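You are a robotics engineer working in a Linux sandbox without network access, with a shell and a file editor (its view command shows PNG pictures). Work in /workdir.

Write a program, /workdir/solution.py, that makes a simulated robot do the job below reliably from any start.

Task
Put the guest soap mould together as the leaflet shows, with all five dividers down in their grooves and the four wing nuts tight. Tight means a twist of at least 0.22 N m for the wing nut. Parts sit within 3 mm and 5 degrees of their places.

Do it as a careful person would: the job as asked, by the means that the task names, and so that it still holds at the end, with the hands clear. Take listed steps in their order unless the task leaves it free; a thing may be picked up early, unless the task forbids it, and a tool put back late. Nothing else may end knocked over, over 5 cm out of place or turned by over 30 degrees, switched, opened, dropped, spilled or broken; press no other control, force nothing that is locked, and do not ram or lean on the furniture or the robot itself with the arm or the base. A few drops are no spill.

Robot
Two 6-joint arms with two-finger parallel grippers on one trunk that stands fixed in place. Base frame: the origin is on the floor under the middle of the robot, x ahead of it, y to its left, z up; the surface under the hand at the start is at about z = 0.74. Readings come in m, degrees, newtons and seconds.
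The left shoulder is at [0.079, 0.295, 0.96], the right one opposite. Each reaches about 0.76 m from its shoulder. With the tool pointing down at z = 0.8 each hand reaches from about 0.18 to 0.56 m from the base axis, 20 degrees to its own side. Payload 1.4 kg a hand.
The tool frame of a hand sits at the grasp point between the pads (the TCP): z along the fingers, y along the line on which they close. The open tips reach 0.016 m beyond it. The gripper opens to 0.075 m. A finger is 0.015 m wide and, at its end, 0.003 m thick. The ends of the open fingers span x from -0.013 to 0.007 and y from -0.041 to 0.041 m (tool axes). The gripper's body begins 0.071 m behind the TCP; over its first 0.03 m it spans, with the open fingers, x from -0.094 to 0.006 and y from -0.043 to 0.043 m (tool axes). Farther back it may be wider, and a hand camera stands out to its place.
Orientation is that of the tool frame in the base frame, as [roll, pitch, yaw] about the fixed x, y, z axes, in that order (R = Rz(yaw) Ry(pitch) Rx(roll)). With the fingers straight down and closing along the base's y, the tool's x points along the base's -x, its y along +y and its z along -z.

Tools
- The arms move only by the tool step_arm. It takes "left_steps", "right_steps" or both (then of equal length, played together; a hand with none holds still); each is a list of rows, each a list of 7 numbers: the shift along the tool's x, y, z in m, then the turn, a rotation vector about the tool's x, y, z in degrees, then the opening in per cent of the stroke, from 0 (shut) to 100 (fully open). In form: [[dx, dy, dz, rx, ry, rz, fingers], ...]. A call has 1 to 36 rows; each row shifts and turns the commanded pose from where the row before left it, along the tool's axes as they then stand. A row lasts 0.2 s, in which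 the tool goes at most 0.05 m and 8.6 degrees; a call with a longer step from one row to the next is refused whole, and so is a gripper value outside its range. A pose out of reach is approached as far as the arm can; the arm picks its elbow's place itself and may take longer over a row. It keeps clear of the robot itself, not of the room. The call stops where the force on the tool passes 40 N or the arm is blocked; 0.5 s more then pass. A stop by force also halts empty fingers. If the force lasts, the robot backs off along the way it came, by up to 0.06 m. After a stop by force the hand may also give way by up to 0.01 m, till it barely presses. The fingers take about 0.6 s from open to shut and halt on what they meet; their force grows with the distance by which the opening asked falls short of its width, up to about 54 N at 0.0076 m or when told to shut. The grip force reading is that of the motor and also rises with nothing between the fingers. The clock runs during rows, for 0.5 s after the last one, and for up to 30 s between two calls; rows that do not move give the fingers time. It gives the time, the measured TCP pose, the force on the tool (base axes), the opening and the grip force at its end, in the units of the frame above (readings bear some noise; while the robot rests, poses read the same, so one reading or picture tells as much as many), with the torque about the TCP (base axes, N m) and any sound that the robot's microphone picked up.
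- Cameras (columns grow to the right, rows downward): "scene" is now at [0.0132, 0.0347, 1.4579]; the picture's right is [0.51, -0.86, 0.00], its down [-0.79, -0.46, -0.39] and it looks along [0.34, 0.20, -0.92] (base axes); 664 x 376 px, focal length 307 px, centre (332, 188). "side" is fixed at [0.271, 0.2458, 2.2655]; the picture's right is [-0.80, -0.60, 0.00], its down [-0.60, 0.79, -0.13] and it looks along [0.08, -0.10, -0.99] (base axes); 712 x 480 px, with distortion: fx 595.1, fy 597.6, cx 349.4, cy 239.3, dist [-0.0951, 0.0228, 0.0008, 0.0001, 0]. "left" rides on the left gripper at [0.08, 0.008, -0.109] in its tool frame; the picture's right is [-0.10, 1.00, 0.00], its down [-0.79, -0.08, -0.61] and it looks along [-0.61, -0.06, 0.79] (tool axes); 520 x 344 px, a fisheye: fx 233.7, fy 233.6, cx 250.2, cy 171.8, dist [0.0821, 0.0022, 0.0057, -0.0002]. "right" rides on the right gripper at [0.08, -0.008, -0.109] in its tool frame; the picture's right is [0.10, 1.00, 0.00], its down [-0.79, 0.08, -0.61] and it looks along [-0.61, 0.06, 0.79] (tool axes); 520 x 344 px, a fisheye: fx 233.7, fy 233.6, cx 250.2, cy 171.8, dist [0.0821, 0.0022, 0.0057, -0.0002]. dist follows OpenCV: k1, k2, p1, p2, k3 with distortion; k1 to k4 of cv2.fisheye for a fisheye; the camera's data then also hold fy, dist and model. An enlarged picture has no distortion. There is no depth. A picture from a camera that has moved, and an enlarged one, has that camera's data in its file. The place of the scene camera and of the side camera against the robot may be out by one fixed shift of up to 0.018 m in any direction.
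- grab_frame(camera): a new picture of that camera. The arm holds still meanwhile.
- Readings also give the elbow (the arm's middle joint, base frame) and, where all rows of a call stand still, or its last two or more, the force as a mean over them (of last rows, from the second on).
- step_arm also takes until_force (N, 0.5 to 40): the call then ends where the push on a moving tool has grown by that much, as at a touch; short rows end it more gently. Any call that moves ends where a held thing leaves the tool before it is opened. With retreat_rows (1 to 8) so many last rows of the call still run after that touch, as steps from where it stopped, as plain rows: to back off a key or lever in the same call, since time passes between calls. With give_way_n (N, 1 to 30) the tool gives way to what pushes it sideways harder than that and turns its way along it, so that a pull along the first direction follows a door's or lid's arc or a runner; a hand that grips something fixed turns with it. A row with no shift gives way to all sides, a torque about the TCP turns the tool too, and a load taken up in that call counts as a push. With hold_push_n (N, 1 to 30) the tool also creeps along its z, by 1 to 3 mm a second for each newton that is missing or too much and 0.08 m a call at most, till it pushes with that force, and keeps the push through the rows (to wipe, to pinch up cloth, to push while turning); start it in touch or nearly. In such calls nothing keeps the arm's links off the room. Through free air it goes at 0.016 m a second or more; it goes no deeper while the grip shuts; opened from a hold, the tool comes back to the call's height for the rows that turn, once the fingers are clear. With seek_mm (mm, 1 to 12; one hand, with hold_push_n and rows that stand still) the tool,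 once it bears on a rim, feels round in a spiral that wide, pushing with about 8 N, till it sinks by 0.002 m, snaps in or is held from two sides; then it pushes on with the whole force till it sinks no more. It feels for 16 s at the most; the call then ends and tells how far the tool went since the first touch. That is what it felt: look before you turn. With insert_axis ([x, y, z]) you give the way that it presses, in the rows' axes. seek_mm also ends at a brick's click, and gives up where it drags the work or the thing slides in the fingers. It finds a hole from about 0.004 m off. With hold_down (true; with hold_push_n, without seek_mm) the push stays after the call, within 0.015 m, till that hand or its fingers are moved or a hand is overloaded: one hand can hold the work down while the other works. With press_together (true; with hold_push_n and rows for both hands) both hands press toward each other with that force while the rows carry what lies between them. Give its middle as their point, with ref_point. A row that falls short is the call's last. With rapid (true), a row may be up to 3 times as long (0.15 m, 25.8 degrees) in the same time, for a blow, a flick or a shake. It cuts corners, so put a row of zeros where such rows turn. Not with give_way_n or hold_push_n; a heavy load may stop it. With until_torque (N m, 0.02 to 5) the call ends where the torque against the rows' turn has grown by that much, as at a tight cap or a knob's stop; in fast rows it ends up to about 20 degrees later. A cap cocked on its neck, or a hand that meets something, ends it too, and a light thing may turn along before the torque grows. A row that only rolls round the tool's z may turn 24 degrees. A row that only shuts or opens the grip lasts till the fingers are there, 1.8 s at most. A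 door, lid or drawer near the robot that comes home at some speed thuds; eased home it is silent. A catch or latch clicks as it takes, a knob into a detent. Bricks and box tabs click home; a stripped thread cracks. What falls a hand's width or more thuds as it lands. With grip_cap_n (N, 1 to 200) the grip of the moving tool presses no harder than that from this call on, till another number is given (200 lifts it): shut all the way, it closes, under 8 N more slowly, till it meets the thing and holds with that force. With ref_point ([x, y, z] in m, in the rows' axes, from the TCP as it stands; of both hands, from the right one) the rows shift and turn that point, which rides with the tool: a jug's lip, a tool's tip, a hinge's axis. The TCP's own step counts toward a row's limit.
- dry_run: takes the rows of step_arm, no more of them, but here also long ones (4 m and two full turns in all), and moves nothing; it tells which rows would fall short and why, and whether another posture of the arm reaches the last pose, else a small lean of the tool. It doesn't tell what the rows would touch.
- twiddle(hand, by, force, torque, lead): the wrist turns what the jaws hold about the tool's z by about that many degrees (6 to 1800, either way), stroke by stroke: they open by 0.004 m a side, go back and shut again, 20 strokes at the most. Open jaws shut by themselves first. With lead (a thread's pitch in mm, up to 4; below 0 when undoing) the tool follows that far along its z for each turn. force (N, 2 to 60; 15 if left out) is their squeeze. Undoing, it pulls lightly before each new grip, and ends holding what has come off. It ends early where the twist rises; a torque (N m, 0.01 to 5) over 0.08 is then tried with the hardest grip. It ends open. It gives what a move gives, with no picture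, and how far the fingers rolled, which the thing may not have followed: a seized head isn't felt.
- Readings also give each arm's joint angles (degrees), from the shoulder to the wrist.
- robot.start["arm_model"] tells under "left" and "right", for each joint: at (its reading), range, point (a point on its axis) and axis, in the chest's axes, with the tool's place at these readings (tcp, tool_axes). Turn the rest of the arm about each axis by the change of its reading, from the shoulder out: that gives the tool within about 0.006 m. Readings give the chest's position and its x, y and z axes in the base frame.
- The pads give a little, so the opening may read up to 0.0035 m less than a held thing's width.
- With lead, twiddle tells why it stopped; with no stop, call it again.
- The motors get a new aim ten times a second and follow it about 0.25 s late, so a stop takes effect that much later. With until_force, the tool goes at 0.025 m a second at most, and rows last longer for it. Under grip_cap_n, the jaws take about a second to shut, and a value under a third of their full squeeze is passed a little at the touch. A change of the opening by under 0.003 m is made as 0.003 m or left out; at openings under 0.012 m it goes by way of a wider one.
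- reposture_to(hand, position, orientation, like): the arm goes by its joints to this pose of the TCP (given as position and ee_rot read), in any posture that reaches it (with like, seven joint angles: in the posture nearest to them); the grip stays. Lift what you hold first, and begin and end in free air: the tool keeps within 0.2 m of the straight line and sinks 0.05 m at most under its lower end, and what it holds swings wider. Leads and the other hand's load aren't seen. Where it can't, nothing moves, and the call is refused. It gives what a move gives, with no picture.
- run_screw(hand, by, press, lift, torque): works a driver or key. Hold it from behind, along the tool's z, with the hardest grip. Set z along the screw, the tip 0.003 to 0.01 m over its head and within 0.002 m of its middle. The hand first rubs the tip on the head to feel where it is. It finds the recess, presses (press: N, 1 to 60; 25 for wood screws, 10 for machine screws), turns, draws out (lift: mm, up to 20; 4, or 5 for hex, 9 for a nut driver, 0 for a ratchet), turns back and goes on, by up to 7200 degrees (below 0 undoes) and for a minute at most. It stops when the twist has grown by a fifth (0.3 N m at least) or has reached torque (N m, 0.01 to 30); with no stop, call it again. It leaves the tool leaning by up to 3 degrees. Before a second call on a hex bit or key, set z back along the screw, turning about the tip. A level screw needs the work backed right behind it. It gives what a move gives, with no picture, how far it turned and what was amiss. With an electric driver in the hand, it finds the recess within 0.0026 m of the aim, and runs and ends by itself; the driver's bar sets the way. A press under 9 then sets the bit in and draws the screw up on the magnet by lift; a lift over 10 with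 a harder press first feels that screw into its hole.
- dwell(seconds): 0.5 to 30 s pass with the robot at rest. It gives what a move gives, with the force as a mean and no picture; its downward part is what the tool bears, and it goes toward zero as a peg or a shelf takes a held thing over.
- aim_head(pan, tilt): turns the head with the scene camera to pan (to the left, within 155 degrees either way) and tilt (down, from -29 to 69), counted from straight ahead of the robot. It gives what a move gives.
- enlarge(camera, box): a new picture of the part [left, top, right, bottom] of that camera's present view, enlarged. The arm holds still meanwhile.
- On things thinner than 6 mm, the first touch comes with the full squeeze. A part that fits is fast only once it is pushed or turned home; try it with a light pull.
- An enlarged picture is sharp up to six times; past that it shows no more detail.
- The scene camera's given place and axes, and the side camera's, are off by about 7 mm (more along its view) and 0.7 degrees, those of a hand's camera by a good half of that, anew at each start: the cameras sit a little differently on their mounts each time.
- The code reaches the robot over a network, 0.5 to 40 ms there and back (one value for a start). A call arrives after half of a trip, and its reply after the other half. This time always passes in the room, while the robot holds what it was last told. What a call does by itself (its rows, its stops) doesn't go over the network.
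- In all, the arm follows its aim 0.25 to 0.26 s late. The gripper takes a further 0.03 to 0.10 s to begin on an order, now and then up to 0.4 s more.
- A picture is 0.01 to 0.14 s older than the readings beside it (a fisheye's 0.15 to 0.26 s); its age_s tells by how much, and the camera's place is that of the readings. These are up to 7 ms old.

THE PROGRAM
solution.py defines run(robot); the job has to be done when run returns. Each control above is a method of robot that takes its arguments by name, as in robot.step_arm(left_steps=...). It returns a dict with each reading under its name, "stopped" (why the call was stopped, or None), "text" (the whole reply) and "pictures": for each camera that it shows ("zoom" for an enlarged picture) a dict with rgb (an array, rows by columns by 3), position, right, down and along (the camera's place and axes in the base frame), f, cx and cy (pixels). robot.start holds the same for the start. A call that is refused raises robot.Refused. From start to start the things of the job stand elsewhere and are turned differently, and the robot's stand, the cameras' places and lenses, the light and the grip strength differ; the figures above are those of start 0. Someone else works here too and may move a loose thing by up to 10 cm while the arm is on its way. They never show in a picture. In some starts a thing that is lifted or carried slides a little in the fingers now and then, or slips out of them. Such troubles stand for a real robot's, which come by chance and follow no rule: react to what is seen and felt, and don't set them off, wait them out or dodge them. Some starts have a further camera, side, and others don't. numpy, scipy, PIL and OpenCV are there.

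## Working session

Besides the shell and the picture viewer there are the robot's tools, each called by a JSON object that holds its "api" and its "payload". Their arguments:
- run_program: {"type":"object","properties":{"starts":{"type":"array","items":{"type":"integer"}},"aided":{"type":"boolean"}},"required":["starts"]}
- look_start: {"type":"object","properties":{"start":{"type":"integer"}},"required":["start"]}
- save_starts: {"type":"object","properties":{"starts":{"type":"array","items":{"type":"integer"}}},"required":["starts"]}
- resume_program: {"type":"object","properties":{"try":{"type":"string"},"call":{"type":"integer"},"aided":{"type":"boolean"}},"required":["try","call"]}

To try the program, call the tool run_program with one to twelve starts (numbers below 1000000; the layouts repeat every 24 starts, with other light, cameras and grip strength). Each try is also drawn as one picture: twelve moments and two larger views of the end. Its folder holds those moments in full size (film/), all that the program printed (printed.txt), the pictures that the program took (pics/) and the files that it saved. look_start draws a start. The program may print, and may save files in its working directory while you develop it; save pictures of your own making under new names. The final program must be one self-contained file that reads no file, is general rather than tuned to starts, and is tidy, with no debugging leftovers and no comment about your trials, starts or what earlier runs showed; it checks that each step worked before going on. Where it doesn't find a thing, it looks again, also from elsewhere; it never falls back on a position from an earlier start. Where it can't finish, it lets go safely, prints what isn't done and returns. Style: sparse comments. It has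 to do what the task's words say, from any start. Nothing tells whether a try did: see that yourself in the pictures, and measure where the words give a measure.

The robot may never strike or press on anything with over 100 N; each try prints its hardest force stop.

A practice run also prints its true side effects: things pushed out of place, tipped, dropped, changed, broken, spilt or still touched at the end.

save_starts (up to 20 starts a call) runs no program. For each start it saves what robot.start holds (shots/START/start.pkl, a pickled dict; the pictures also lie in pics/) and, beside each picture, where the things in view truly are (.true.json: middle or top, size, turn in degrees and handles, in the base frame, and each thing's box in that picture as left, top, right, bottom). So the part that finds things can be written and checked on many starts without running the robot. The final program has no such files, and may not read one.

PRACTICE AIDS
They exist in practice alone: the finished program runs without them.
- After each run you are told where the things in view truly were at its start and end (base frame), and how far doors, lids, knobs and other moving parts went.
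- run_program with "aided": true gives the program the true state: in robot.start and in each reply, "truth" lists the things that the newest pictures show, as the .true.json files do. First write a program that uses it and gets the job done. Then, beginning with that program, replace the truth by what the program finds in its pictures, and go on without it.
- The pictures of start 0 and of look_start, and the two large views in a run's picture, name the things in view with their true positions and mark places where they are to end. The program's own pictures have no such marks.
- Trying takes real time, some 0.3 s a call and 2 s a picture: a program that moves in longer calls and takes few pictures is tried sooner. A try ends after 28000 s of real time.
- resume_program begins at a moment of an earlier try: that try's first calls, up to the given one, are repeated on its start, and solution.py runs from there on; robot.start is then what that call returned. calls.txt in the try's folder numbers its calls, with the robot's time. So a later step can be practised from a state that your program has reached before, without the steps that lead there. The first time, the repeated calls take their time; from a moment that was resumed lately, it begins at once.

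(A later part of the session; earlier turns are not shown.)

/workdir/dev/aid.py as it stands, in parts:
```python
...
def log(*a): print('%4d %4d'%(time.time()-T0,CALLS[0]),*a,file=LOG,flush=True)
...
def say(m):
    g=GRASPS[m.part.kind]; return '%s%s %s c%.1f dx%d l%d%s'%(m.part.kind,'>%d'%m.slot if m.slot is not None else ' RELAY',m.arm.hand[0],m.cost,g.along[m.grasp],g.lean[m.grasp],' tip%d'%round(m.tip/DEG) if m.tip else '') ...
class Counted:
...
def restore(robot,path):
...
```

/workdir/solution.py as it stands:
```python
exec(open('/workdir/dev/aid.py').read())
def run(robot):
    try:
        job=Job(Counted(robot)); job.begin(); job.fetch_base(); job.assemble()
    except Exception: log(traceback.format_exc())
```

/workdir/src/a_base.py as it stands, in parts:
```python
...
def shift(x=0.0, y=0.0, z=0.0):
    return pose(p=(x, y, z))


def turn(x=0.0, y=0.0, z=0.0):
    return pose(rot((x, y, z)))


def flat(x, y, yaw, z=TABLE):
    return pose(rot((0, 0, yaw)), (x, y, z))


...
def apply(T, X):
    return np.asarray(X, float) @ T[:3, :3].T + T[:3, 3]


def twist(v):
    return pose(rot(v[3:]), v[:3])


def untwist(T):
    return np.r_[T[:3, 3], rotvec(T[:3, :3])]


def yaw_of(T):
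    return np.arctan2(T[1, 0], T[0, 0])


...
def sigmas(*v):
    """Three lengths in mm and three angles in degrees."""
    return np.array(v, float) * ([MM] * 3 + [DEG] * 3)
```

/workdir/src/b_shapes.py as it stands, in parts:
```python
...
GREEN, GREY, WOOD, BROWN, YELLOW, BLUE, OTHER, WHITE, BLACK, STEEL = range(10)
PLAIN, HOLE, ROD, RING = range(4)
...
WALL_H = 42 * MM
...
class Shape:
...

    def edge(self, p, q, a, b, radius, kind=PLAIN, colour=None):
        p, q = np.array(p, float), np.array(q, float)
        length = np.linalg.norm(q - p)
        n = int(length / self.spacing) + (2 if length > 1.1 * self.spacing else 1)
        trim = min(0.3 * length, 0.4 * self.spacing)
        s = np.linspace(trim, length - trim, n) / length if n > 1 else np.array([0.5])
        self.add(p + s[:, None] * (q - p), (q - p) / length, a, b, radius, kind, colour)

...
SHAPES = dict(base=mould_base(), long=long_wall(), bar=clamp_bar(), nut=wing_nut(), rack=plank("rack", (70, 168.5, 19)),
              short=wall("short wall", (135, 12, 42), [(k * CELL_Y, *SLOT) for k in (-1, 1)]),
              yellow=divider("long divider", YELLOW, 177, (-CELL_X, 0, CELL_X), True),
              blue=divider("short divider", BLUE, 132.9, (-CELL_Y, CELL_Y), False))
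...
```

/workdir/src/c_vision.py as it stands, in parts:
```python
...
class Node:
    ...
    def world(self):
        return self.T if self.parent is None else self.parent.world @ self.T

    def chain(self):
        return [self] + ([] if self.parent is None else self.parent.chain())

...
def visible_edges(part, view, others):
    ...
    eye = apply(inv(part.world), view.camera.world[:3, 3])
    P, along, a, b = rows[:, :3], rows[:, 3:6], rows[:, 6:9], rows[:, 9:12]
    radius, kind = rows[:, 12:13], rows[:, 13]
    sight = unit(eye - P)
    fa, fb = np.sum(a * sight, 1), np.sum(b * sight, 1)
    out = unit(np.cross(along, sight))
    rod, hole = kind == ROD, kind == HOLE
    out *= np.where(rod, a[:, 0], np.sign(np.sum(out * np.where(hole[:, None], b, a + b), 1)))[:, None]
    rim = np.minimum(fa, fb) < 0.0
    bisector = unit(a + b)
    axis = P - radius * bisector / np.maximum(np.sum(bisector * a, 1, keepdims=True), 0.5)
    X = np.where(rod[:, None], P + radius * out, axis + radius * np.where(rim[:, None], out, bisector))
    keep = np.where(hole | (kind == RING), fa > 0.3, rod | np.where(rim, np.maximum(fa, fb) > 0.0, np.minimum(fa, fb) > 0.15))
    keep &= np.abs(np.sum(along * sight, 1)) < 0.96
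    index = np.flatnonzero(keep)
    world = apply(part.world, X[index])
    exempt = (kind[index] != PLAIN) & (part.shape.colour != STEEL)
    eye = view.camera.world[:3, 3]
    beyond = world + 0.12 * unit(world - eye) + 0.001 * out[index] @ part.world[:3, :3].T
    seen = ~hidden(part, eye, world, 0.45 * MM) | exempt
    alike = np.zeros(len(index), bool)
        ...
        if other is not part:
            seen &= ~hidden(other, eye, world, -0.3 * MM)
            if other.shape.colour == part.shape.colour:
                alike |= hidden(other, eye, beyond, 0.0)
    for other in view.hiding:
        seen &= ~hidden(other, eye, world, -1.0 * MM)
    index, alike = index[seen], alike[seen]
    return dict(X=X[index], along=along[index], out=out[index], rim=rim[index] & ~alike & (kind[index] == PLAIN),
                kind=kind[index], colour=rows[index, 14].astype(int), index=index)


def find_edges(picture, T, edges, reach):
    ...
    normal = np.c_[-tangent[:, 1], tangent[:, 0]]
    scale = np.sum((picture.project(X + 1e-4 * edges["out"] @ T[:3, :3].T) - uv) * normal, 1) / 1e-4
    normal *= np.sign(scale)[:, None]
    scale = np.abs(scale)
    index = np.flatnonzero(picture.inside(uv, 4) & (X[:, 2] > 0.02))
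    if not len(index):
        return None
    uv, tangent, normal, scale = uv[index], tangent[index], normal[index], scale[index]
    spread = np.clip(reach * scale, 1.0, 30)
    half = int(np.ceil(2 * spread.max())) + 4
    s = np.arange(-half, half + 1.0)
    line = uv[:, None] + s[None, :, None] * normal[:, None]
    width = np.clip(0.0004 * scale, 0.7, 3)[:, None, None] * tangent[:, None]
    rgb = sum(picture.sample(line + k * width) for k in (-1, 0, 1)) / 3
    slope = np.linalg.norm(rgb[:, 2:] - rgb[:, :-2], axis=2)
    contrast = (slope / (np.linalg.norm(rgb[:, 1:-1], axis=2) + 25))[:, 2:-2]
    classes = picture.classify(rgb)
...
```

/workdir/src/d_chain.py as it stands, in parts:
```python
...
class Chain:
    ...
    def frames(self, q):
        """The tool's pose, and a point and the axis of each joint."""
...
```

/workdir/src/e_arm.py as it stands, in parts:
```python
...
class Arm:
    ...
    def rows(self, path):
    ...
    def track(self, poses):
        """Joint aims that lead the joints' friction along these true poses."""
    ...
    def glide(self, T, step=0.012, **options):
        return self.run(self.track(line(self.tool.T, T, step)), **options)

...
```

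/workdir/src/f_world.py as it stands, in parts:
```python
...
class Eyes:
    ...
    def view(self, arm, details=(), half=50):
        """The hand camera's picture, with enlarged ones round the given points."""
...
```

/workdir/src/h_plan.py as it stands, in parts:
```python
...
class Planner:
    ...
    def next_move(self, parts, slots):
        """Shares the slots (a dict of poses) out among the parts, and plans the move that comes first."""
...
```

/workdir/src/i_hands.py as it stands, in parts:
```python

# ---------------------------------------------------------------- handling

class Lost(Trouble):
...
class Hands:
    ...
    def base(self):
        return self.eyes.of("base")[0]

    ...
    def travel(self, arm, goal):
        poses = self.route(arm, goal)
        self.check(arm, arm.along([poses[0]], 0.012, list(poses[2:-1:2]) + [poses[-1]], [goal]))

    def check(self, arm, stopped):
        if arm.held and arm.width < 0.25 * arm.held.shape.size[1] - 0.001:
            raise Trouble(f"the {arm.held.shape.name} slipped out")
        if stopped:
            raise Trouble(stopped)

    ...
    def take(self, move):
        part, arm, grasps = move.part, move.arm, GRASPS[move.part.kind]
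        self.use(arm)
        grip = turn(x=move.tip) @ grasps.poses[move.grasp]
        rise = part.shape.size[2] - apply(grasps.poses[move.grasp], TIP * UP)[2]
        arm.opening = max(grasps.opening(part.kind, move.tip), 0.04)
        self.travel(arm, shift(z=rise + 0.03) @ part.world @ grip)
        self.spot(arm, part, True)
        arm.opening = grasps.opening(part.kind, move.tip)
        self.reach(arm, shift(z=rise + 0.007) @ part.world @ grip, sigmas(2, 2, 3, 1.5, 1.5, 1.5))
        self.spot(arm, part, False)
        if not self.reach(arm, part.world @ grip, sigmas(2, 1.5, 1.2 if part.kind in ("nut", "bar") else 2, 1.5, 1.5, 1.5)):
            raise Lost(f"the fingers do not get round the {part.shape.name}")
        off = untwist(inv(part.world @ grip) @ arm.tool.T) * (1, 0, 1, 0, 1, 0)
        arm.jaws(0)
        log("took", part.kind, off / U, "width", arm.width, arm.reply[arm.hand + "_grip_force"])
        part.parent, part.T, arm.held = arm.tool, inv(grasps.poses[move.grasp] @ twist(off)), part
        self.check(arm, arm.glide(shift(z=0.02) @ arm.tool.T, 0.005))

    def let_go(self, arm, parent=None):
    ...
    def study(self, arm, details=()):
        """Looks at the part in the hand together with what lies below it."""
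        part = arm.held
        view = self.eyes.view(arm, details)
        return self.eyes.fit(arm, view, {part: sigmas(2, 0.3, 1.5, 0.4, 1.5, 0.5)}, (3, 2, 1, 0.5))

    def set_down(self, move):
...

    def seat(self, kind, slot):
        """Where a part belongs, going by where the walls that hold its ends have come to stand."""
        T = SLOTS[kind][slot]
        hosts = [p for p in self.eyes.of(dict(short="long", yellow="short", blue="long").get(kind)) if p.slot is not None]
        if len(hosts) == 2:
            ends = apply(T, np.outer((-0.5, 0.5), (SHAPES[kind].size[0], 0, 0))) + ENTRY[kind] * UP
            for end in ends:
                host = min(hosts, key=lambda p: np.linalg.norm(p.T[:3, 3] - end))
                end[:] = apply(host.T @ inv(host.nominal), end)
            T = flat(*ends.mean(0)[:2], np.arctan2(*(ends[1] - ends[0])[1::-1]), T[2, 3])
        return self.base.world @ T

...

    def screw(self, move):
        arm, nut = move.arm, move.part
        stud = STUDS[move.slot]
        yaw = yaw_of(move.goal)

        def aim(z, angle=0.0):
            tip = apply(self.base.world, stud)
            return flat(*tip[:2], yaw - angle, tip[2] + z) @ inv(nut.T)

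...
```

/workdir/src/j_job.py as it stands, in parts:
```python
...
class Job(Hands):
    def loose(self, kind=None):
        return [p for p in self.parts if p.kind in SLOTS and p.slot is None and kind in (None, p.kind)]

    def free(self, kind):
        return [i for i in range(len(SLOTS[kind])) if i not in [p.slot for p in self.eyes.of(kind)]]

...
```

```bash
cd /workdir; wc runs/021_start0/log.txt; ls runs/021_start0 | head -100 | tr '\n' ' '; grep -n "checkpoint" runs/021_start0/log.txt; tail -n 95 runs/021_start0/log.txt | cut -c1-220
```

```text
  174  2393 15007 runs/021_start0/log.txt
calls.txt cp101.pkl cp129.pkl cp159.pkl cp187.pkl cp215.pkl cp249.pkl cp322.pkl cp36.pkl cp64.pkl film film.png fit001.jpg fit002.jpg fit003.jpg fit004.jpg fit005.jpg fit006.jpg fit007.jpg fit008.jpg fit009.jpg fit010.jpg fit011.jpg fit012.jpg fit013.jpg fit014.jpg fit015.jpg fit016.jpg fit017.jpg fit018.jpg fit019.jpg fit020.jpg fit021.jpg fit022.jpg fit023.jpg fit024.jpg fit025.jpg fit026.jpg fit027.jpg fit028.jpg fit029.jpg fit030.jpg fit031.jpg fit032.jpg fit033.jpg fit034.jpg fit035.jpg fit036.jpg fit037.jpg fit038.jpg fit039.jpg fit040.jpg fit041.jpg fit042.jpg fit043.jpg fit044.jpg fit045.jpg fit046.jpg fit047.jpg fit048.jpg fit049.jpg fit050.jpg fit051.jpg fit052.jpg log.txt pics printed.txt solution.py 11:  66   36 checkpoint
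22: 111   64 checkpoint
36: 162  101 checkpoint
51: 217  129 checkpoint
66: 268  159 checkpoint
81: 324  187 checkpoint
96: 377  215 checkpoint
113: 453  249 checkpoint
155: 660  322 checkpoint
 324  187   placed short [ 0.27 -0.02 -0.21  0.63  0.28  0.15] (np.float64(0.9148936170212766), 86)
 324  187 checkpoint
 324  187 MOVE short>1 l c0.0 dx12 l-10
 328  189   . fit34 l [ 0.3  0.  -0.3  0.  -0.1 -0. ] lo:0.60/50 sh:0.84/102 ba:0.99/108
 333  193   . fit35 l [-0.   0.1  0.   0.  -0.  -0. ] lo:0.65/42 sh:0.82/107 ba:1.00/85
 336  195 took short [ 1.21 -0.    1.15  0.    0.14  0.  ] width 0.0112 54.3
 344  200   . fit36 l [ 0.   0.1  0.2 -0.   0.1  0. ] ba:0.94/117 lo:0.77/169 lo:0.55/58 sh:0.54/39 sh:0.87/106 ba:0.98/145
 344  200   .    held change [ 0.06 -0.12  1.15 -0.28 -0.48  0.54] sd [0.3  0.11 0.48 0.17 0.34 0.1 ] 0.87/106
 351  204   . fit37 l [-0.1 -0.1 -0.  -0.   0.   0.1] ba:0.89/110 lo:0.77/150 lo:0.54/53 sh:0.56/40 sh:0.89/104 ba:0.96/142
 351  204   .    held change [-0.15 -0.03 -0.22 -0.07  0.16  0.07] sd [0.33 0.1  0.5  0.17 0.38 0.09] 0.89/104
 354  205 above short True [ 0.59 -0.25 45.06 -0.09 -0.13 -0.17] [ 0.3  0.  -0.1]
 358  207   pressed [ 0.87 -0.09 32.92 -0.08 -0.22  0.13] [0.42 0.05 0.32]
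 363  209   down [ 1.12 -0.64  0.38 -0.09 -0.25  0.12] [-0.39 -0.11  6.17]
 368  210   shaken [ 0.41 -0.67  0.4   0.34 -0.17 -0.04] [ 0.8 -0.3  3.5] [0.03 0.23 0.04]
 377  215   . fit38 l [ 0.1 -0.4 -0.1 -0.   0.   0. ] ba:0.93/84 lo:0.82/114 lo:0.59/60 sh:0.56/40 sh:0.81/62 ba:0.93/138
 377  215   placed short [ 0.6   1.08 -0.41  0.48  0.04 -0.03] (np.float64(0.8051948051948052), 62)
 377  215 checkpoint
 377  215 MOVE yellow>1 r c0.0 dx14 l-10
 386  218   . fit39 r [-2.2  1.4 -1.8 -0.1 -0.3  0.2] ba:1.00/31 lo:1.00/16 ra:0.71/65 ye:0.85/98 ye:0.99/157 bl:0.89/74 bl:0.85/101 bl:0.89/106
 389  221   . fit40 r [-0.3  0.3 -0.7  0.1 -0.   0.1] ba:0.92/34 lo:1.00/22 ra:0.92/49 ye:0.79/77 ye:0.96/154 bl:0.79/73 bl:0.97/115 bl:0.87/103
 394  224 took yellow [-1.28  0.   -1.2   0.   -0.03  0.  ] width 0.0021 54.5
 403  229   . fit41 r [ 0.8  0.6  2.9 -0.   0.1  0.1] lo:0.45/99 lo:0.82/159 sh:0.73/68 sh:0.41/12 ye:0.70/73
 403  229   .    held change [ 0.86  0.37 -0.03  0.8  -0.17 -0.21] sd [1.44 0.2  1.42 0.22 1.09 0.17] 0.70/73
 413  234   . fit42 r [-0.1  0.3  0.8  0.1  0.   0. ] lo:0.46/100 lo:0.80/157 sh:0.75/67 sh:0.45/13 ye:0.89/93
 413  234   .    held change [ 0.16  0.5  -0.05  0.78 -0.02 -0.15] sd [1.23 0.17 1.35 0.2  0.99 0.17] 0.89/93
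 420  237 above yellow True [-0.33 -0.08 45.09  0.03  0.05 -0.04] [0.  1.4 0.1]
 424  239   pressed [-0.42 -0.01 39.33  0.04  0.05 -0.02] [0.47 1.   4.53]
 429  240   shaken [ 0.02  0.33 39.9  -0.1  -0.23  0.1 ] [-1.1 -0.4  0.1]
 433  241   shaken [ 1.13 -0.53 33.84  0.05 -0.02 -0.17] [-1.  -1.6 -0.3]
 440  243   down [ 1.16 -0.67  2.62 -0.05 -0.16 -0.01] [-0.04 -0.62  1.9 ]
 445  244   shaken [ 1.99 -0.8   0.24 -0.23 -0.42 -0.05] [-0.4 -0.5  2.2] [-0.14  0.09 -0.06]
 453  249   . fit43 r [ 0.6  0.4  2.1 -0.1  0.   0. ] lo:0.46/74 lo:0.74/147 sh:0.69/40 ye:0.99/185
 453  249   placed yellow [-0.49 -0.07 -0.09  0.37 -0.12  0.62] (np.float64(0.9893048128342246), 185)
 453  249 checkpoint
 453  249 MOVE yellow>0 r c0.2 dx14 l-10
 457  251   . fit44 r [-0.9  0.2 -1.6  0.1 -0.2 -0. ] ba:1.00/34 lo:1.00/20 ra:0.95/86 ye:0.99/156 bl:0.89/102 bl:0.82/72 bl:0.85/88
 460  254   . fit45 r [ 0.5 -0.6  0.3  0.1  0.   0.1] ba:1.00/35 lo:1.00/19 ra:0.96/71 ye:0.94/146 bl:0.92/109 bl:0.67/57 bl:0.74/73
 465  258 took yellow [ 1.19 -0.    3.37  0.    0.31 -0.  ] width 0.0021 54.3
 474  263   . fit46 r [0.3 0.2 1.9 0.2 0.1 0. ] lo:0.68/143 lo:0.80/181 sh:0.68/78 ye:0.62/64 ye:0.85/83
 474  263   .    held change [-0.21  0.12 -0.13  0.42 -0.16 -0.14] sd [0.64 0.22 1.45 0.25 0.92 0.18] 0.62/64
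 485  268   . fit47 r [-0.2  0.4  0.4  0.  -0.   0. ] lo:0.67/132 lo:0.79/166 sh:0.75/80 ye:0.70/70 ye:0.82/80
 485  268   .    held change [ 1.01  0.19  0.01  0.5  -0.13 -0.24] sd [1.24 0.22 1.46 0.24 1.11 0.19] 0.70/70
 489  269 above yellow True [-0.38  0.11 45.06  0.04  0.04 -0.03] [1.2 0.5 0.4]
 493  271   pressed [ 1.3  -1.14 40.24 -0.18 -0.26 -0.03] [0.55 1.55 4.24]
 497  272   shaken [ 0.62 -1.18 40.79 -0.35 -0.16 -0.01] [-0.9  0.1  1. ]
 502  273   shaken [-0.09 -1.96 39.92 -0.55 -0.04 -0.24] [-0.7 -1.4  2.1]
 507  274   shaken [-0.68 -0.31 40.13 -0.34 -0.11  0.17] [-0.2  0.1  5.8]
 519  279   . fit48 r [ 0.4 -0.2  0.9  0.1 -0.  -0. ] lo:0.69/145 lo:0.82/170 sh:0.71/81 ye:0.82/84 ye:0.81/72
 519  279   .    held change [-0.67  0.34 -0.13  0.46 -0.07 -0.04] sd [0.87 0.21 1.46 0.24 1.08 0.19] 0.82/84
 528  282 above yellow True [ 0.43 -0.27 46.4  -0.11 -0.21 -0.03] [ 0.1  0.  -0.5]
 532  284   pressed [ 2.52 -2.02 39.03 -0.45 -0.66 -0.02] [-1.13 -2.04  1.44]
 537  285   shaken [ 6.16 -2.87 39.74 -0.46 -1.    0.13] [1.4 2.2 2.5]
 542  286   shaken [ 3.29 -1.33 38.86 -0.45 -1.06  0.06] [-1.7 -2.3  1.1]
 546  287   shaken [ 3.11 -0.91 38.75 -0.42 -0.87  0.27] [-0.1 -1.2  1. ]
 557  292   . fit49 r [ 0.   0.   0.5  0.1  0.1 -0. ] lo:0.67/135 lo:0.84/178 sh:0.71/80 ye:0.99/95 ye:0.80/76
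 557  292   .    held change [-0.29  0.04 -0.35 -0.11  0.23  0.14] sd [0.5  0.25 1.38 0.3  0.87 0.18] 0.99/95
 564  294 above yellow True [ 0.17  0.15 45.95  0.07 -0.13 -0.03] [-1.1 -1.3 -1.2]
 568  296   pressed [ 2.52 -1.21 38.01 -0.27 -0.59  0.01] [ 0.24 -0.33  2.44]
 573  297   shaken [ 3.14 -1.07 38.29 -0.31 -0.76  0.07] [-0.8 -0.6  0.7]
 578  298   shaken [ 3.2  -1.12 38.02 -0.22 -0.77  0.05] [-2.3 -3.1  0. ]
 583  299   shaken [ 3.15 -0.12 37.97 -0.13 -0.82  0.11] [-0.6 -1.1  1.5]
 594  304   . fit50 r [ 0.3 -0.   0.9  0.1  0.2 -0.1] lo:0.69/149 lo:0.82/174 sh:0.75/80 ye:0.96/95 ye:0.85/78
 594  304   .    held change [ 0.01  0.01 -0.36 -0.1   0.37  0.08] sd [0.6  0.24 1.37 0.29 0.92 0.17] 0.96/95
 600  306 above yellow True [-0.13  0.01 45.44  0.01 -0.03  0.07] [-0.3 -1.3 -1.7]
 603  308   pressed [ 2.26 -1.53 37.59 -0.27 -0.53 -0.11] [0.07 0.3  0.76]
 608  309   shaken [ 2.55 -1.02 37.62 -0.3  -0.57  0.05] [ 0.2 -0.8  0.1]
 612  310   shaken [ 1.98 -0.77 37.19 -0.23 -0.62  0.03] [-0.5 -0.4  0.1]
 617  311   shaken [ 2.76  0.35 36.86  0.08 -0.75  0.1 ] [-0.9 -1.7  0.6]
 624  313   down [ 4.51 -1.34 20.8  -0.62 -1.21  0.02] [-1.03 -3.52  7.47]
 629  314   shaken [ 4.75 -0.97 16.21 -0.32 -1.44  0.23] [-1.5 -4.6  5.4] [0.52 0.06 0.11]
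 635  315   shaken [ 3.64 -2.09 13.91 -0.61 -0.96  0.03] [-2.7 -4.1 10.7] [0.13 0.06 0.09]
 641  316   shaken [ 3.72 -2.51 13.03 -0.8  -0.95 -0.06] [-2.  -4.4 14.7] [0.35 0.04 0.14]
 646  317   shaken [ 3.33 -3.07 12.29 -1.09 -1.04 -0.04] [-1.9 -3.1 21.2] [-0.1   0.09  0.11]
 660  322   . fit51 r [-0.4  0.1  0.3  0.  -0.2 -0. ] lo:0.56/98 lo:0.77/92 sh:0.75/54 ye:0.91/99 ye:0.80/32
 660  322   placed yellow [ 0.02 -2.39  0.5   0.3   0.12  0.59] (np.float64(0.908256880733945), 99)
 660  322 checkpoint
 660  322 MOVE blue>1 r c0.6 dx0 l-10
 672  324   . fit52 r [-0.1 -0.2  0.1 -0.1  0.1  0.1] ba:0.00/0 lo:0.04/3 ra:0.01/1 bl:0.00/0 bl:0.30/29 bl:0.32/38
 672  324 Traceback (most recent call last):
  File "solution.py", line 4, in run
    job=Job(Counted(robot)); job.begin(); job.fetch_base(); job.assemble()
                                                            ~~~~~~~~~~~~^^
  File "/workdir/src/j_job.py", line 49, in assemble
    self.carry_out(self.planner.next_move(self.loose(kind), {i: self.base.world @ SLOTS[kind][i] for i in self.free(kind)}))
    ~~~~~~~~~~~~~~^^^^^^^^^^^^^^^^^^^^^^^^^^^^^^^^^^^^^^^^^^^^^^^^^^^^^^^^^^^^^^^^^^^^^^^^^^^^^^^^^^^^^^^^^^^^^^^^^^^^^^^^^^
  File "/workdir/src/j_job.py", line 14, in carry_out
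    self.take(move)
    ~~~~~~~~~^^^^^^
  File "/workdir/src/i_hands.py", line 126, in take
    self.spot(arm, part, True)
    ~~~~~~~~~^^^^^^^^^^^^^^^^^
  File "/workdir/src/i_hands.py", line 109, in spot
    raise Lost(f"the {part.shape.name} is not where it was")
<run_path>.Lost: the short divider is not where it was
```

View /workdir/runs/021_start0/film.png

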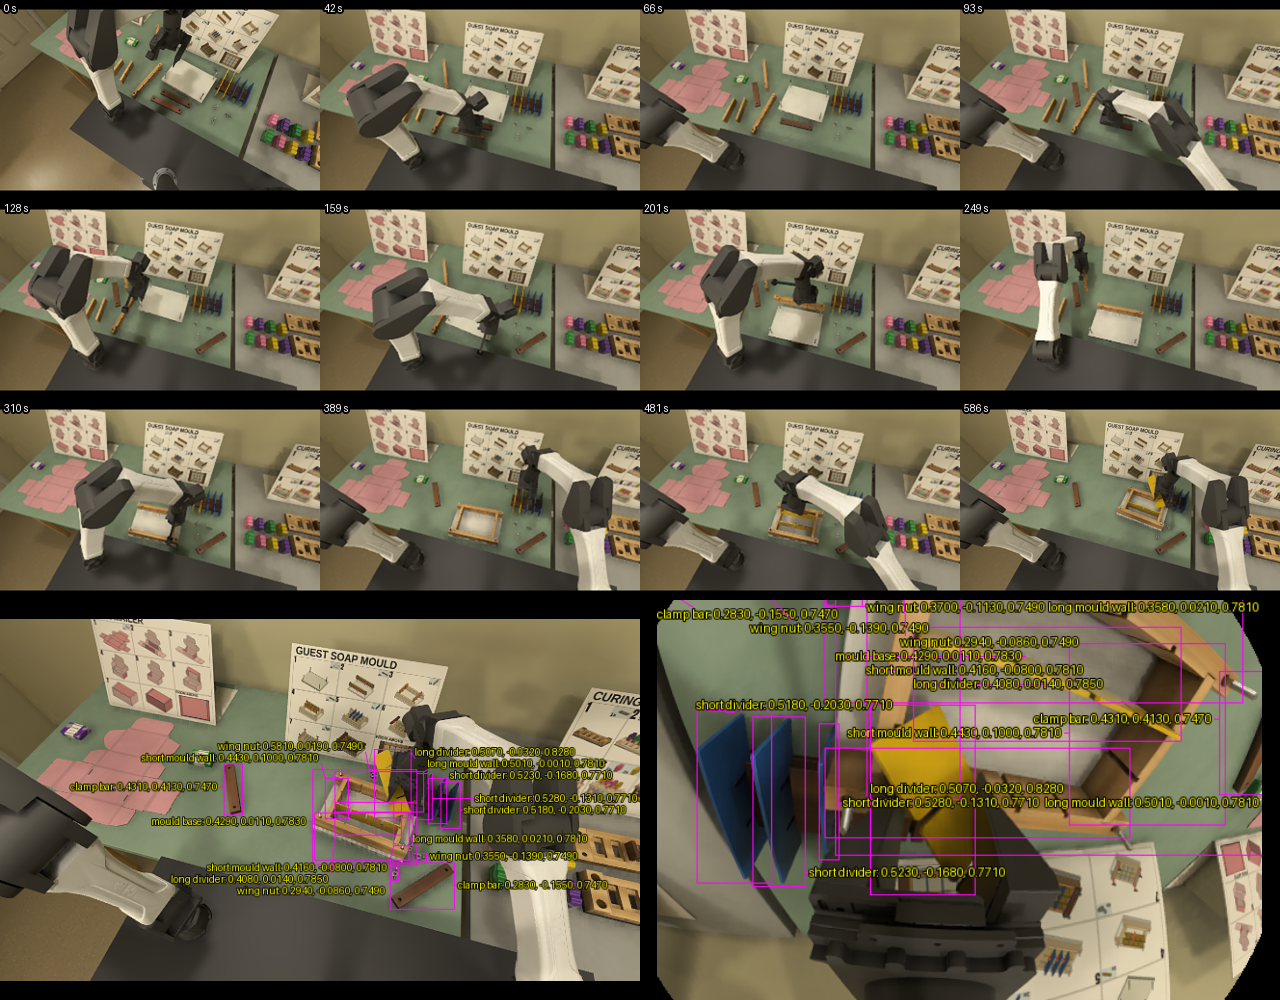

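View /workdir/runs/021_start0/fit047.jpg

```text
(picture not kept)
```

```bash
cd /workdir; cat dev/mos.py; python3 -c "
import cv2,numpy as np
a=[cv2.imread(f'runs/021_start0/fit{n:03d}.jpg') for n in (48,50,51)]
print([x.shape for x in a])
top=np.hstack([a[0][:,900:1600],a[1][:,900:1600]])
b=cv2.resize(a[2],None,fx=1,fy=1); bot=np.zeros((b.shape[0],1400,3),np.uint8); bot[:,:b.shape[1]]=b
cv2.imwrite('pics/m.jpg',np.vstack([top,bot]))"; ls runs/021_start0/film runs/021_start0/pics | head -40; tail -15 runs/021_start0/calls.txt | cut -c1-200
```

```text
import cv2,numpy as np
def mosaic(ims,path,cols=3,size=(520,520),tags=None,rgb=True):
    out=[]
    for i,im in enumerate(ims):
        if rgb: im=im[:,:,::-1]
        s=min(size[0]/im.shape[1],size[1]/im.shape[0]); im=cv2.resize(np.ascontiguousarray(im),None,fx=s,fy=s,interpolation=cv2.INTER_AREA if s<1 else cv2.INTER_CUBIC)
        c=np.zeros((size[1],size[0],3),np.uint8); c[:im.shape[0],:im.shape[1]]=im[:size[1],:size[0]]
        cv2.putText(c,str(tags[i] if tags else i),(3,14),0,0.45,(0,255,255),1); out.append(c)
    while len(out)%cols: out.append(np.zeros_like(out[0]))
    cv2.imwrite(path,np.vstack([np.hstack(out[i:i+cols]) for i in range(0,len(out),cols)]))
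[(700, 1800, 3), (700, 1800, 3), (690, 1040, 3)]
runs/021_start0/film:
00_0s.png
01_42s.png
02_66s.png
03_93s.png
04_128s.png
05_159s.png
06_201s.png
07_249s.png
08_310s.png
09_389s.png
10_481s.png
11_586s.png

runs/021_start0/pics:
000_left.json
000_left.png
000_right.json
000_right.png
000_scene.json
000_scene.png
000_side.json
000_side.png
003_scene.json
003_scene.png
004_zoom.json
004_zoom.png
005_zoom.json
005_zoom.png
006_zoom.json
006_zoom.png
007_zoom.json
007_zoom.png
008_zoom.json
008_zoom.png
009_zoom.json
009_zoom.png
010_zoom.json
010_zoom.png
011_zoom.json
310 557.6 s step_arm
311 560.2 s step_arm
312 562.8 s step_arm
313 563.8 s step_arm
314 566.3 s step_arm
315 568.9 s step_arm
316 571.5 s step_arm
317 574.0 s step_arm
318 576.6 s step_arm
319 577.9 s step_arm
320 579.7 s step_arm
321 580.6 s step_arm
322 580.7 s grab_frame
323 586.2 s step_arm
324 586.2 s grab_frame
```

View /workdir/pics/m.jpg

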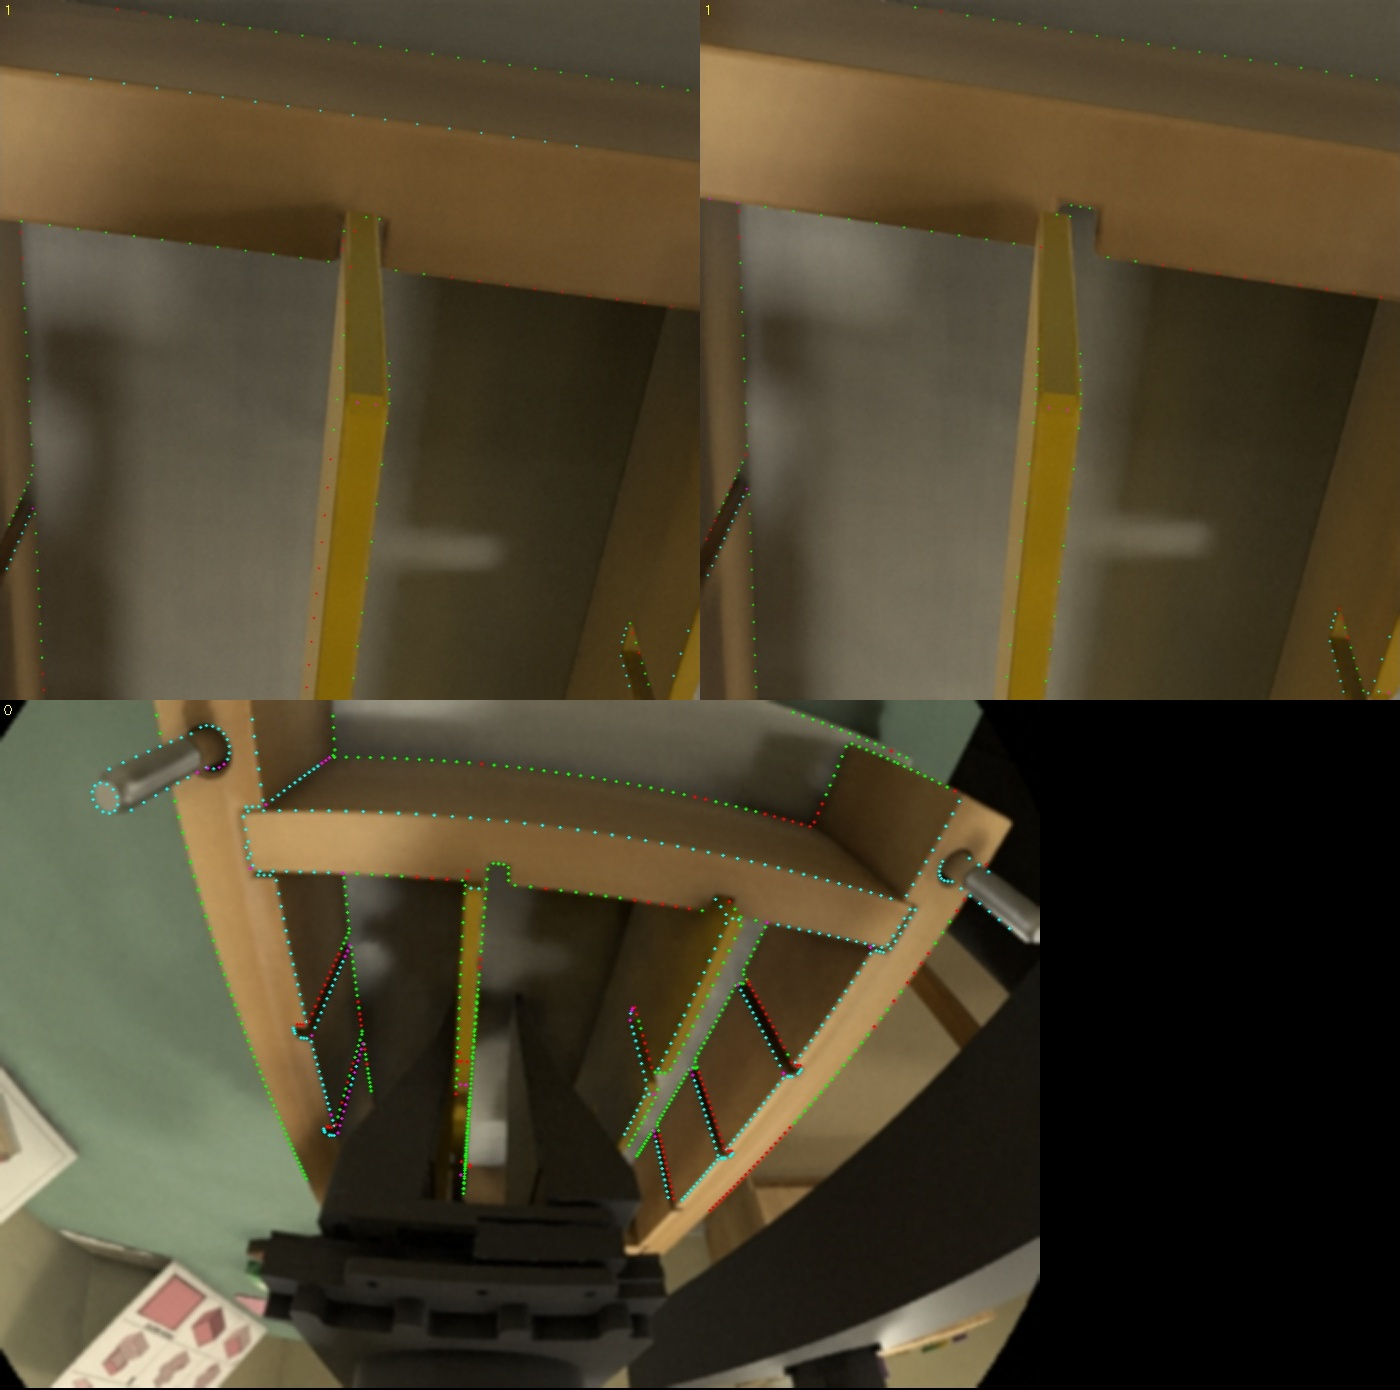

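```bash
cd /workdir; python3 - <<'E'
import re
def sub(f,a,b,n=1):
    s=open(f).read(); assert a in s,(f,a); open(f,'w').write(s.replace(a,b,n))
sub('src/b_shapes.py','''    def edge(self, p, q, a, b, radius, kind=PLAIN, colour=None):
        p, q = np.array(p, float), np.array(q, float)
        length = np.linalg.norm(q - p)
        n = int(length / self.spacing) + (2 if length > 1.1 * self.spacing else 1)
        trim = min(0.3 * length, 0.4 * self.spacing)
        s = np.linspace(trim, length - trim, n) / length if n > 1 else np.array([0.5])
''','''    def edge(self, p, q, a, b, radius, kind=PLAIN, colour=None):
        p, q = np.array(p, float), np.array(q, float)
        length = np.linalg.norm(q - p)
        trim = min(0.25 * length, 0.4 * self.spacing)
        s = np.linspace(trim, length - trim, max(int(length / self.spacing) + 2, 4 if length > 3 * MM else 1)) / length
''')
sub('src/c_vision.py','''    rim = np.minimum(fa, fb) < 0.0
''','''    rim = np.minimum(fa, fb) < 0.0
    held = part.parent is not None and part.parent is view.camera.parent and part.shape.colour != BLACK
''')
sub('src/c_vision.py','np.minimum(fa, fb) > 0.15))','np.minimum(fa, fb) > (0.05 if held else 0.15)))')
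sub('src/c_vision.py','''kind=kind[index], colour=rows[index, 14].astype(int), index=index)''','''kind=kind[index], colour=rows[index, 14].astype(int), index=index, freedom=np.sqrt(1 - 0.97 * held * out[index, 1] ** 2))''')
sub('src/c_vision.py','spread = np.clip(reach * scale, 1.0, 30)','spread = np.clip(np.maximum(reach * edges["freedom"][index], 0.45 * MM) * scale, 1.0, 45)')
sub('src/i_hands.py','''        return self.eyes.fit(arm, view, {part: sigmas(2, 0.3, 1.5, 0.4, 1.5, 0.5)}, (3, 2, 1, 0.5))
''','''        expected = part.gripped @ twist(untwist(inv(part.gripped) @ part.T) * (1, 0, 1, 0, 1, 0))
        return self.eyes.fit(arm, view, {part: (sigmas(2, 0.3, 1.0, 0.4, 1.5, 0.5), expected)}, (3, 2, 1, 0.5))
''')
sub('src/i_hands.py','''        self.check(arm, arm.glide(shift(z=0.02) @ arm.tool.T, 0.005))
''','''        part.gripped = part.T
        self.check(arm, arm.glide(shift(z=0.02) @ arm.tool.T, 0.005))
''')
s=open('src/i_hands.py').read()
a=s.index('    def seat(self, kind, slot)'); b=s.index('    def screw(self')
s=s[:a]+s[b:]
s=s.replace('''# ---------------------------------------------------------------- handling
''','''# ---------------------------------------------------------------- handling
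''')
open('src/i_hands.py','w').write(s)
E
cat > src/i_mate.py <<'E'


class Mating:
    """Steers a held part over its slot.

    A stance is, in mm: the shift toward the end away from the camera, then the sideways shift of that end and of the
    near end, then the heights of their lower corners.
    """

    def __init__(self, eyes, move):
        self.eyes, self.arm, self.part, self.kind, self.slot = eyes, move.arm, move.part, move.part.kind, move.slot
        self.base, self.length = eyes.of("base")[0], self.part.shape.size[0]
        self.way = turn(z=np.pi * round(yaw_of(inv(self.base.world @ SLOTS[self.kind][self.slot]) @ move.goal) / np.pi))
        self.far = -np.sign(apply(inv(self.part.T), self.arm.camera.T[:3, 3])[0])
        self.entry = ENTRY[self.kind] / MM

    def seat(self):
        """Where the part belongs, going by where the walls that hold its ends have come to stand."""
        T = SLOTS[self.kind][self.slot]
        hosts = [p for p in self.eyes.of(dict(short="long", yellow="short", blue="long").get(self.kind)) if p.slot is not None]
        if len(hosts) == 2:
            ends = apply(T, np.outer((-0.5, 0.5), (self.length, 0, 0))) + WALL_H * UP
            for end in ends:
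                host = min(hosts, key=lambda p: np.linalg.norm(p.T[:3, 3] - end))
                end[:] = apply(host.T @ inv(host.nominal), end)
            T = flat(*ends.mean(0)[:2], np.arctan2(*(ends[1] - ends[0])[1::-1]), T[2, 3])
        return self.base.world @ T @ self.way

    def aim(self, *stance):
        x, far_y, near_y, far_z, near_z = np.array(stance) * MM
        slant = turn(0, self.far * (near_z - far_z) / self.length, self.far * (far_y - near_y) / self.length)
        return self.seat() @ shift(self.far * x, (far_y + near_y) / 2, (far_z + near_z) / 2) @ slant @ inv(self.part.T)

    def stance(self):
        ends = apply(inv(self.seat()) @ self.part.world, np.outer((0.5, -0.5), (self.far * self.length, 0, 0))) / MM
        return np.r_[self.far * ends[:, 0].mean(), ends[:, 1], ends[:, 2]]

    def steer(self, *legs):
        """Each leg is a stance and the number of rows to get there."""
        stances = [self.stance()]
        for *stance, rows in legs:
            stances += list(np.linspace(stances[-1], stance, rows + 1)[1:])
        return self.arm.run(self.arm.track([self.aim(*stance) for stance in stances[1:]]))

    def near_end(self):
        return [apply(self.part.world, (-self.far * min(self.length / 2 - 0.01, 0.08), 0, 0))]
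E
cat > dev/exp_ins.py <<'E'
exec(open('/workdir/dev/aid.py').read())
ST=[]
_note=Arm.note
def note(self,reply,path):
    _note(self,reply,path)
    if hasattr(self,'held') and len(path):
        T,P,A=self.chain.frames(self.q); J=np.vstack([np.cross(A,T[:3,3]-P).T,A.T])
        ST.append((self.hand,path[-1]-self.q,J.T@np.r_[self.force,self.torque],self.q,self.force,self.torque))
Arm.note=note
def trial(job,m,err,push=4,sw=(2,3.5),press=5):
    arm=m.arm; top=WALL_H/MM; e=m.entry
    real=m.aim; m.aim=lambda *s: real(*(np.array(s)+err)); rs=m.stance; m.stance=lambda: rs()-err
    m.steer((-6.5,0,0,e+4,e+16,3),(-6.5,0,0,top-6,top+6,4),(-6.5,0,0,top-6,top+6,1)); log('  inside',rs(),arm.force)
    m.steer((push,0,0,top-6,top+6,4),(push,0,0,top-6,top+6,1)); log('  pushed',rs(),arm.force)
    a,b=sw
    m.steer((push,a,a,top-6,top+6,2),(push,-b,-b,top-6,top+6,5),(push,b,b,top-6,top+6,6),(push,0,0,top-6,top+6,3)); log('  swept ',rs(),arm.force)
    m.steer((push,0,0,top-6,top-press,5),(push,0,0,top-6,top-press,1)); log('  lowered',rs(),arm.force)
    m.steer((push,0,a,top-6,top-press,2),(push,0,-b,top-6,top-press,5),(push,0,b,top-6,top-press,6),(push,0,0,top-6,top-press,3)); log('  swept ',rs(),arm.force)
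    m.steer((1,0,0,top-10,top-10,3),(1,0,0,top-10,top-10,1)); s=rs(); log('  RESULT',s[4]<top-5,s,arm.force)
    del m.aim,m.stance
def run(robot):
  try:
    job=restore(Counted(robot),'/workdir/runs/021_start0/cp249.pkl')
    move=job.planner.next_move(job.loose('yellow'),{i:job.base.world@SLOTS['yellow'][i] for i in job.free('yellow')}); log(say(move))
    job.take(move); m=Mating(job.eyes,move); arm=m.arm; e=m.entry
    job.travel(arm,m.aim(0,0,0,e+12,e+12)); job.study(arm,m.near_end())
    rng=np.random.default_rng(1)
    for k in range(10):
        err=rng.uniform(-1,1,5)*(1.5,2,2,1.5,1.5)*(k>0); log('TRIAL',k,err)
        trial(job,m,err)
        if k<2: job.study(arm,m.near_end()); log('  seen',m.stance())
        m.steer((0,0,0,e+12,e+12,5)); job.study(arm,m.near_end())
  except Exception: log(traceback.format_exc())
  pickle.dump(ST,open('st.pkl','wb'))
E
echo "exec(open('/workdir/dev/exp_ins.py').read())" > solution.py; python3 -c "exec(open('dev/lib.py').read()); print({k:len(s.rows) for k,s in SHAPES.items()})"
```

```text
{'base': 808, 'long': 714, 'bar': 336, 'nut': 388, 'rack': 352, 'short': 370, 'yellow': 522, 'blue': 398}
```

{"api": "resume_program", "payload": {"try": "021_start0", "call": 249}}

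```text
start 0: the program ran to its end; ended at 458 s after 8 calls; force stops 0; side effects: none; picture: runs/022_start0/film.png
truly, at the start (base frame, m): mould base middle [0.442, 0.121, 0.783], turned -95.0 degrees; long mould wall middle [0.577, 0.408, 0.761], turned 26.0 degrees; short mould wall middle [0.306, 0.439, 0.761], turned -172.0 degrees; clamp bar middle [0.252, 0.156, 0.747], turned -87.0 degrees; long mould wall middle [0.32, 0.311, 0.761], turned 173.0 degrees; short mould wall middle [0.288, 0.5, 0.761], turned 3.0 degrees; clamp bar middle [0.307, 0.13, 0.747], turned -89.0 degrees; long divider middle [0.501, -0.039, 0.771], turned -1.0 degrees; long divider middle [0.5, -0.074, 0.771], turned -1.0 degrees; short divider middle [0.5, -0.109, 0.771], turned -1.0 degrees; short divider middle [0.499, -0.144, 0.771], turned -1.0 degrees; short divider middle [0.499, -0.179, 0.771], turned -1.0 degrees; wing nut middle [0.361, -0.067, 0.749], turned 155.0 degrees; wing nut middle [0.355, -0.139, 0.749], turned -99.0 degrees; wing nut middle [0.581, 0.019, 0.749], turned -132.0 degrees; wing nut middle [0.294, -0.086, 0.749], turned -4.0 degrees
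truly, at the end (base frame, m): mould base middle [0.302, 0.128, 0.783], turned -88.0 degrees; long mould wall middle [0.23, 0.125, 0.781], turned -88.0 degrees; short mould wall middle [0.298, 0.218, 0.781], turned -178.0 degrees; clamp bar middle [0.431, 0.413, 0.747], turned 30.0 degrees; long mould wall middle [0.375, 0.13, 0.781], turned 92.0 degrees; short mould wall middle [0.306, 0.036, 0.781], turned 2.0 degrees; clamp bar middle [0.283, -0.155, 0.747], turned 135.0 degrees; long divider middle [0.501, -0.039, 0.771], turned -1.0 degrees; long divider middle [0.281, 0.127, 0.785], turned 93.0 degrees; short divider middle [0.5, -0.109, 0.771], turned -1.0 degrees; short divider middle [0.499, -0.144, 0.771], turned -1.0 degrees; short divider middle [0.499, -0.179, 0.771], turned -1.0 degrees; wing nut middle [0.361, -0.067, 0.749], turned 155.0 degrees; wing nut middle [0.355, -0.139, 0.749], turned -99.0 degrees; wing nut middle [0.581, 0.019, 0.749], turned -132.0 degrees; wing nut middle [0.294, -0.086, 0.749], turned -4.0 degrees
```

```bash
cd /workdir; cat runs/022_start0/log.txt; cat runs/022_start0/calls.txt | tail -12
```

```text
 280  249 yellow>0 r c0.2 dx14 l-10
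 285  251   . fit1 r [-0.8  0.2 -1.6  0.1 -0.1  0. ] ba:1.00/33 lo:1.00/17 ra:0.96/88 ye:0.96/165 bl:0.89/106 bl:0.72/66 bl:0.85/93
 288  254   . fit2 r [ 0.3 -0.   0.1  0.1  0.  -0. ] ba:1.00/31 ra:0.95/74 ye:0.97/161 bl:0.91/113 bl:0.70/63 bl:0.82/88
 292  257 Traceback (most recent call last):
  File "<string>", line 25, in run
  File "/workdir/src/i_hands.py", line 131, in take
    raise Lost(f"the fingers do not get round the {part.shape.name}")
<run_path>.Lost: the fingers do not get round the long divider

246 439.4 s step_arm
247 441.2 s step_arm
248 442.1 s step_arm
249 442.2 s grab_frame
250 446.6 s step_arm
251 446.6 s grab_frame
252 449.5 s step_arm
253 450.5 s step_arm
254 450.5 s grab_frame
255 452.6 s step_arm
256 455.2 s step_arm
257 457.8 s step_arm
```

```bash
cd /workdir; python3 -c "
import pickle,numpy as np
np.set_printoptions(precision=2,suppress=True,linewidth=200)
for h,d,t,q,f,m in pickle.load(open('runs/022_start0/st.pkl','rb')): print(h,np.degrees(d),t,np.degrees(q).round(),f,m)"; ls dev/ runs
```

```text
right [-0.18 -0.26  0.66 -0.03  0.06  0.48] [-0.02  0.97  1.54  1.33  0.02 -0.12] [31. 60. 32. 79.  5. 35.] [-4.7 -2.9 -0.7] [ 0.01 -0.02 -0.02]
right [-0.37 -1.25  1.53 -0.84 -0.96 -0.12] [-0.3  -0.3  -0.36 -0.26  0.07  0.02] [31. 60. 37. 74.  5. 35.] [1.1 0.  0.3] [ 0.03 -0.01 -0.01]
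right [-0.39 -1.32  1.66 -0.96 -1.04 -0.15] [ 0.01 -0.42 -0.61 -0.47  0.02  0.09] [31. 60. 36. 74.  5. 35.] [1.67 1.14 0.33] [-0.04  0.   -0.04]
right [-0.33  0.3   0.77 -0.35 -0.81  0.37] [-0.01 -0.25 -0.23 -0.1   0.03  0.02] [30. 61. 41. 68.  4. 35.] [0.5 0.3 0.4] [-0.05  0.02 -0.01]
right [ 0.04 -0.72  0.83 -0.6  -0.18  0.14] [-0.3   0.06 -0.13 -0.19  0.08  0.06] [30. 61. 40. 69.  4. 35.] [ 0.9  0.  -0.4] [ 0.01  0.   -0.06]
right [-0.03 -0.51 -0.37  0.32 -0.11  0.16] [ 0.34 -0.14 -0.36 -0.33 -0.12  0.06] [30. 61. 42. 68.  4. 35.] [ 0.8  1.3 -0.2] [0.01 0.   0.  ]
dev/:
__pycache__
aid.py
an1.py
an2.py
an3.py
col.py
dims.py
exp_ins.py
exp_nut.py
fake.py
kin.py
lib.py
mos.py
t1.py
t2.py
t3.py
t4.py
t5.py
t6.py
t7.py
t8.py
top.py

runs:
003_start5
004_start5
005_start5
006_start5
007_start5
008_start5
009_start0
010_start0
011_start0
012_start0
012_start1
012_start10
012_start11
012_start2
012_start3
012_start4
012_start5
012_start6
012_start7
012_start8
012_start9
013_start0
014_start0
015_start0
016_start0
017_start0
018_start12
018_start13
018_start14
018_start15
018_start16
018_start17
018_start18
018_start19
018_start20
018_start21
018_start22
018_start23
019_start2
020_start2
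021_start0
022_start0
```

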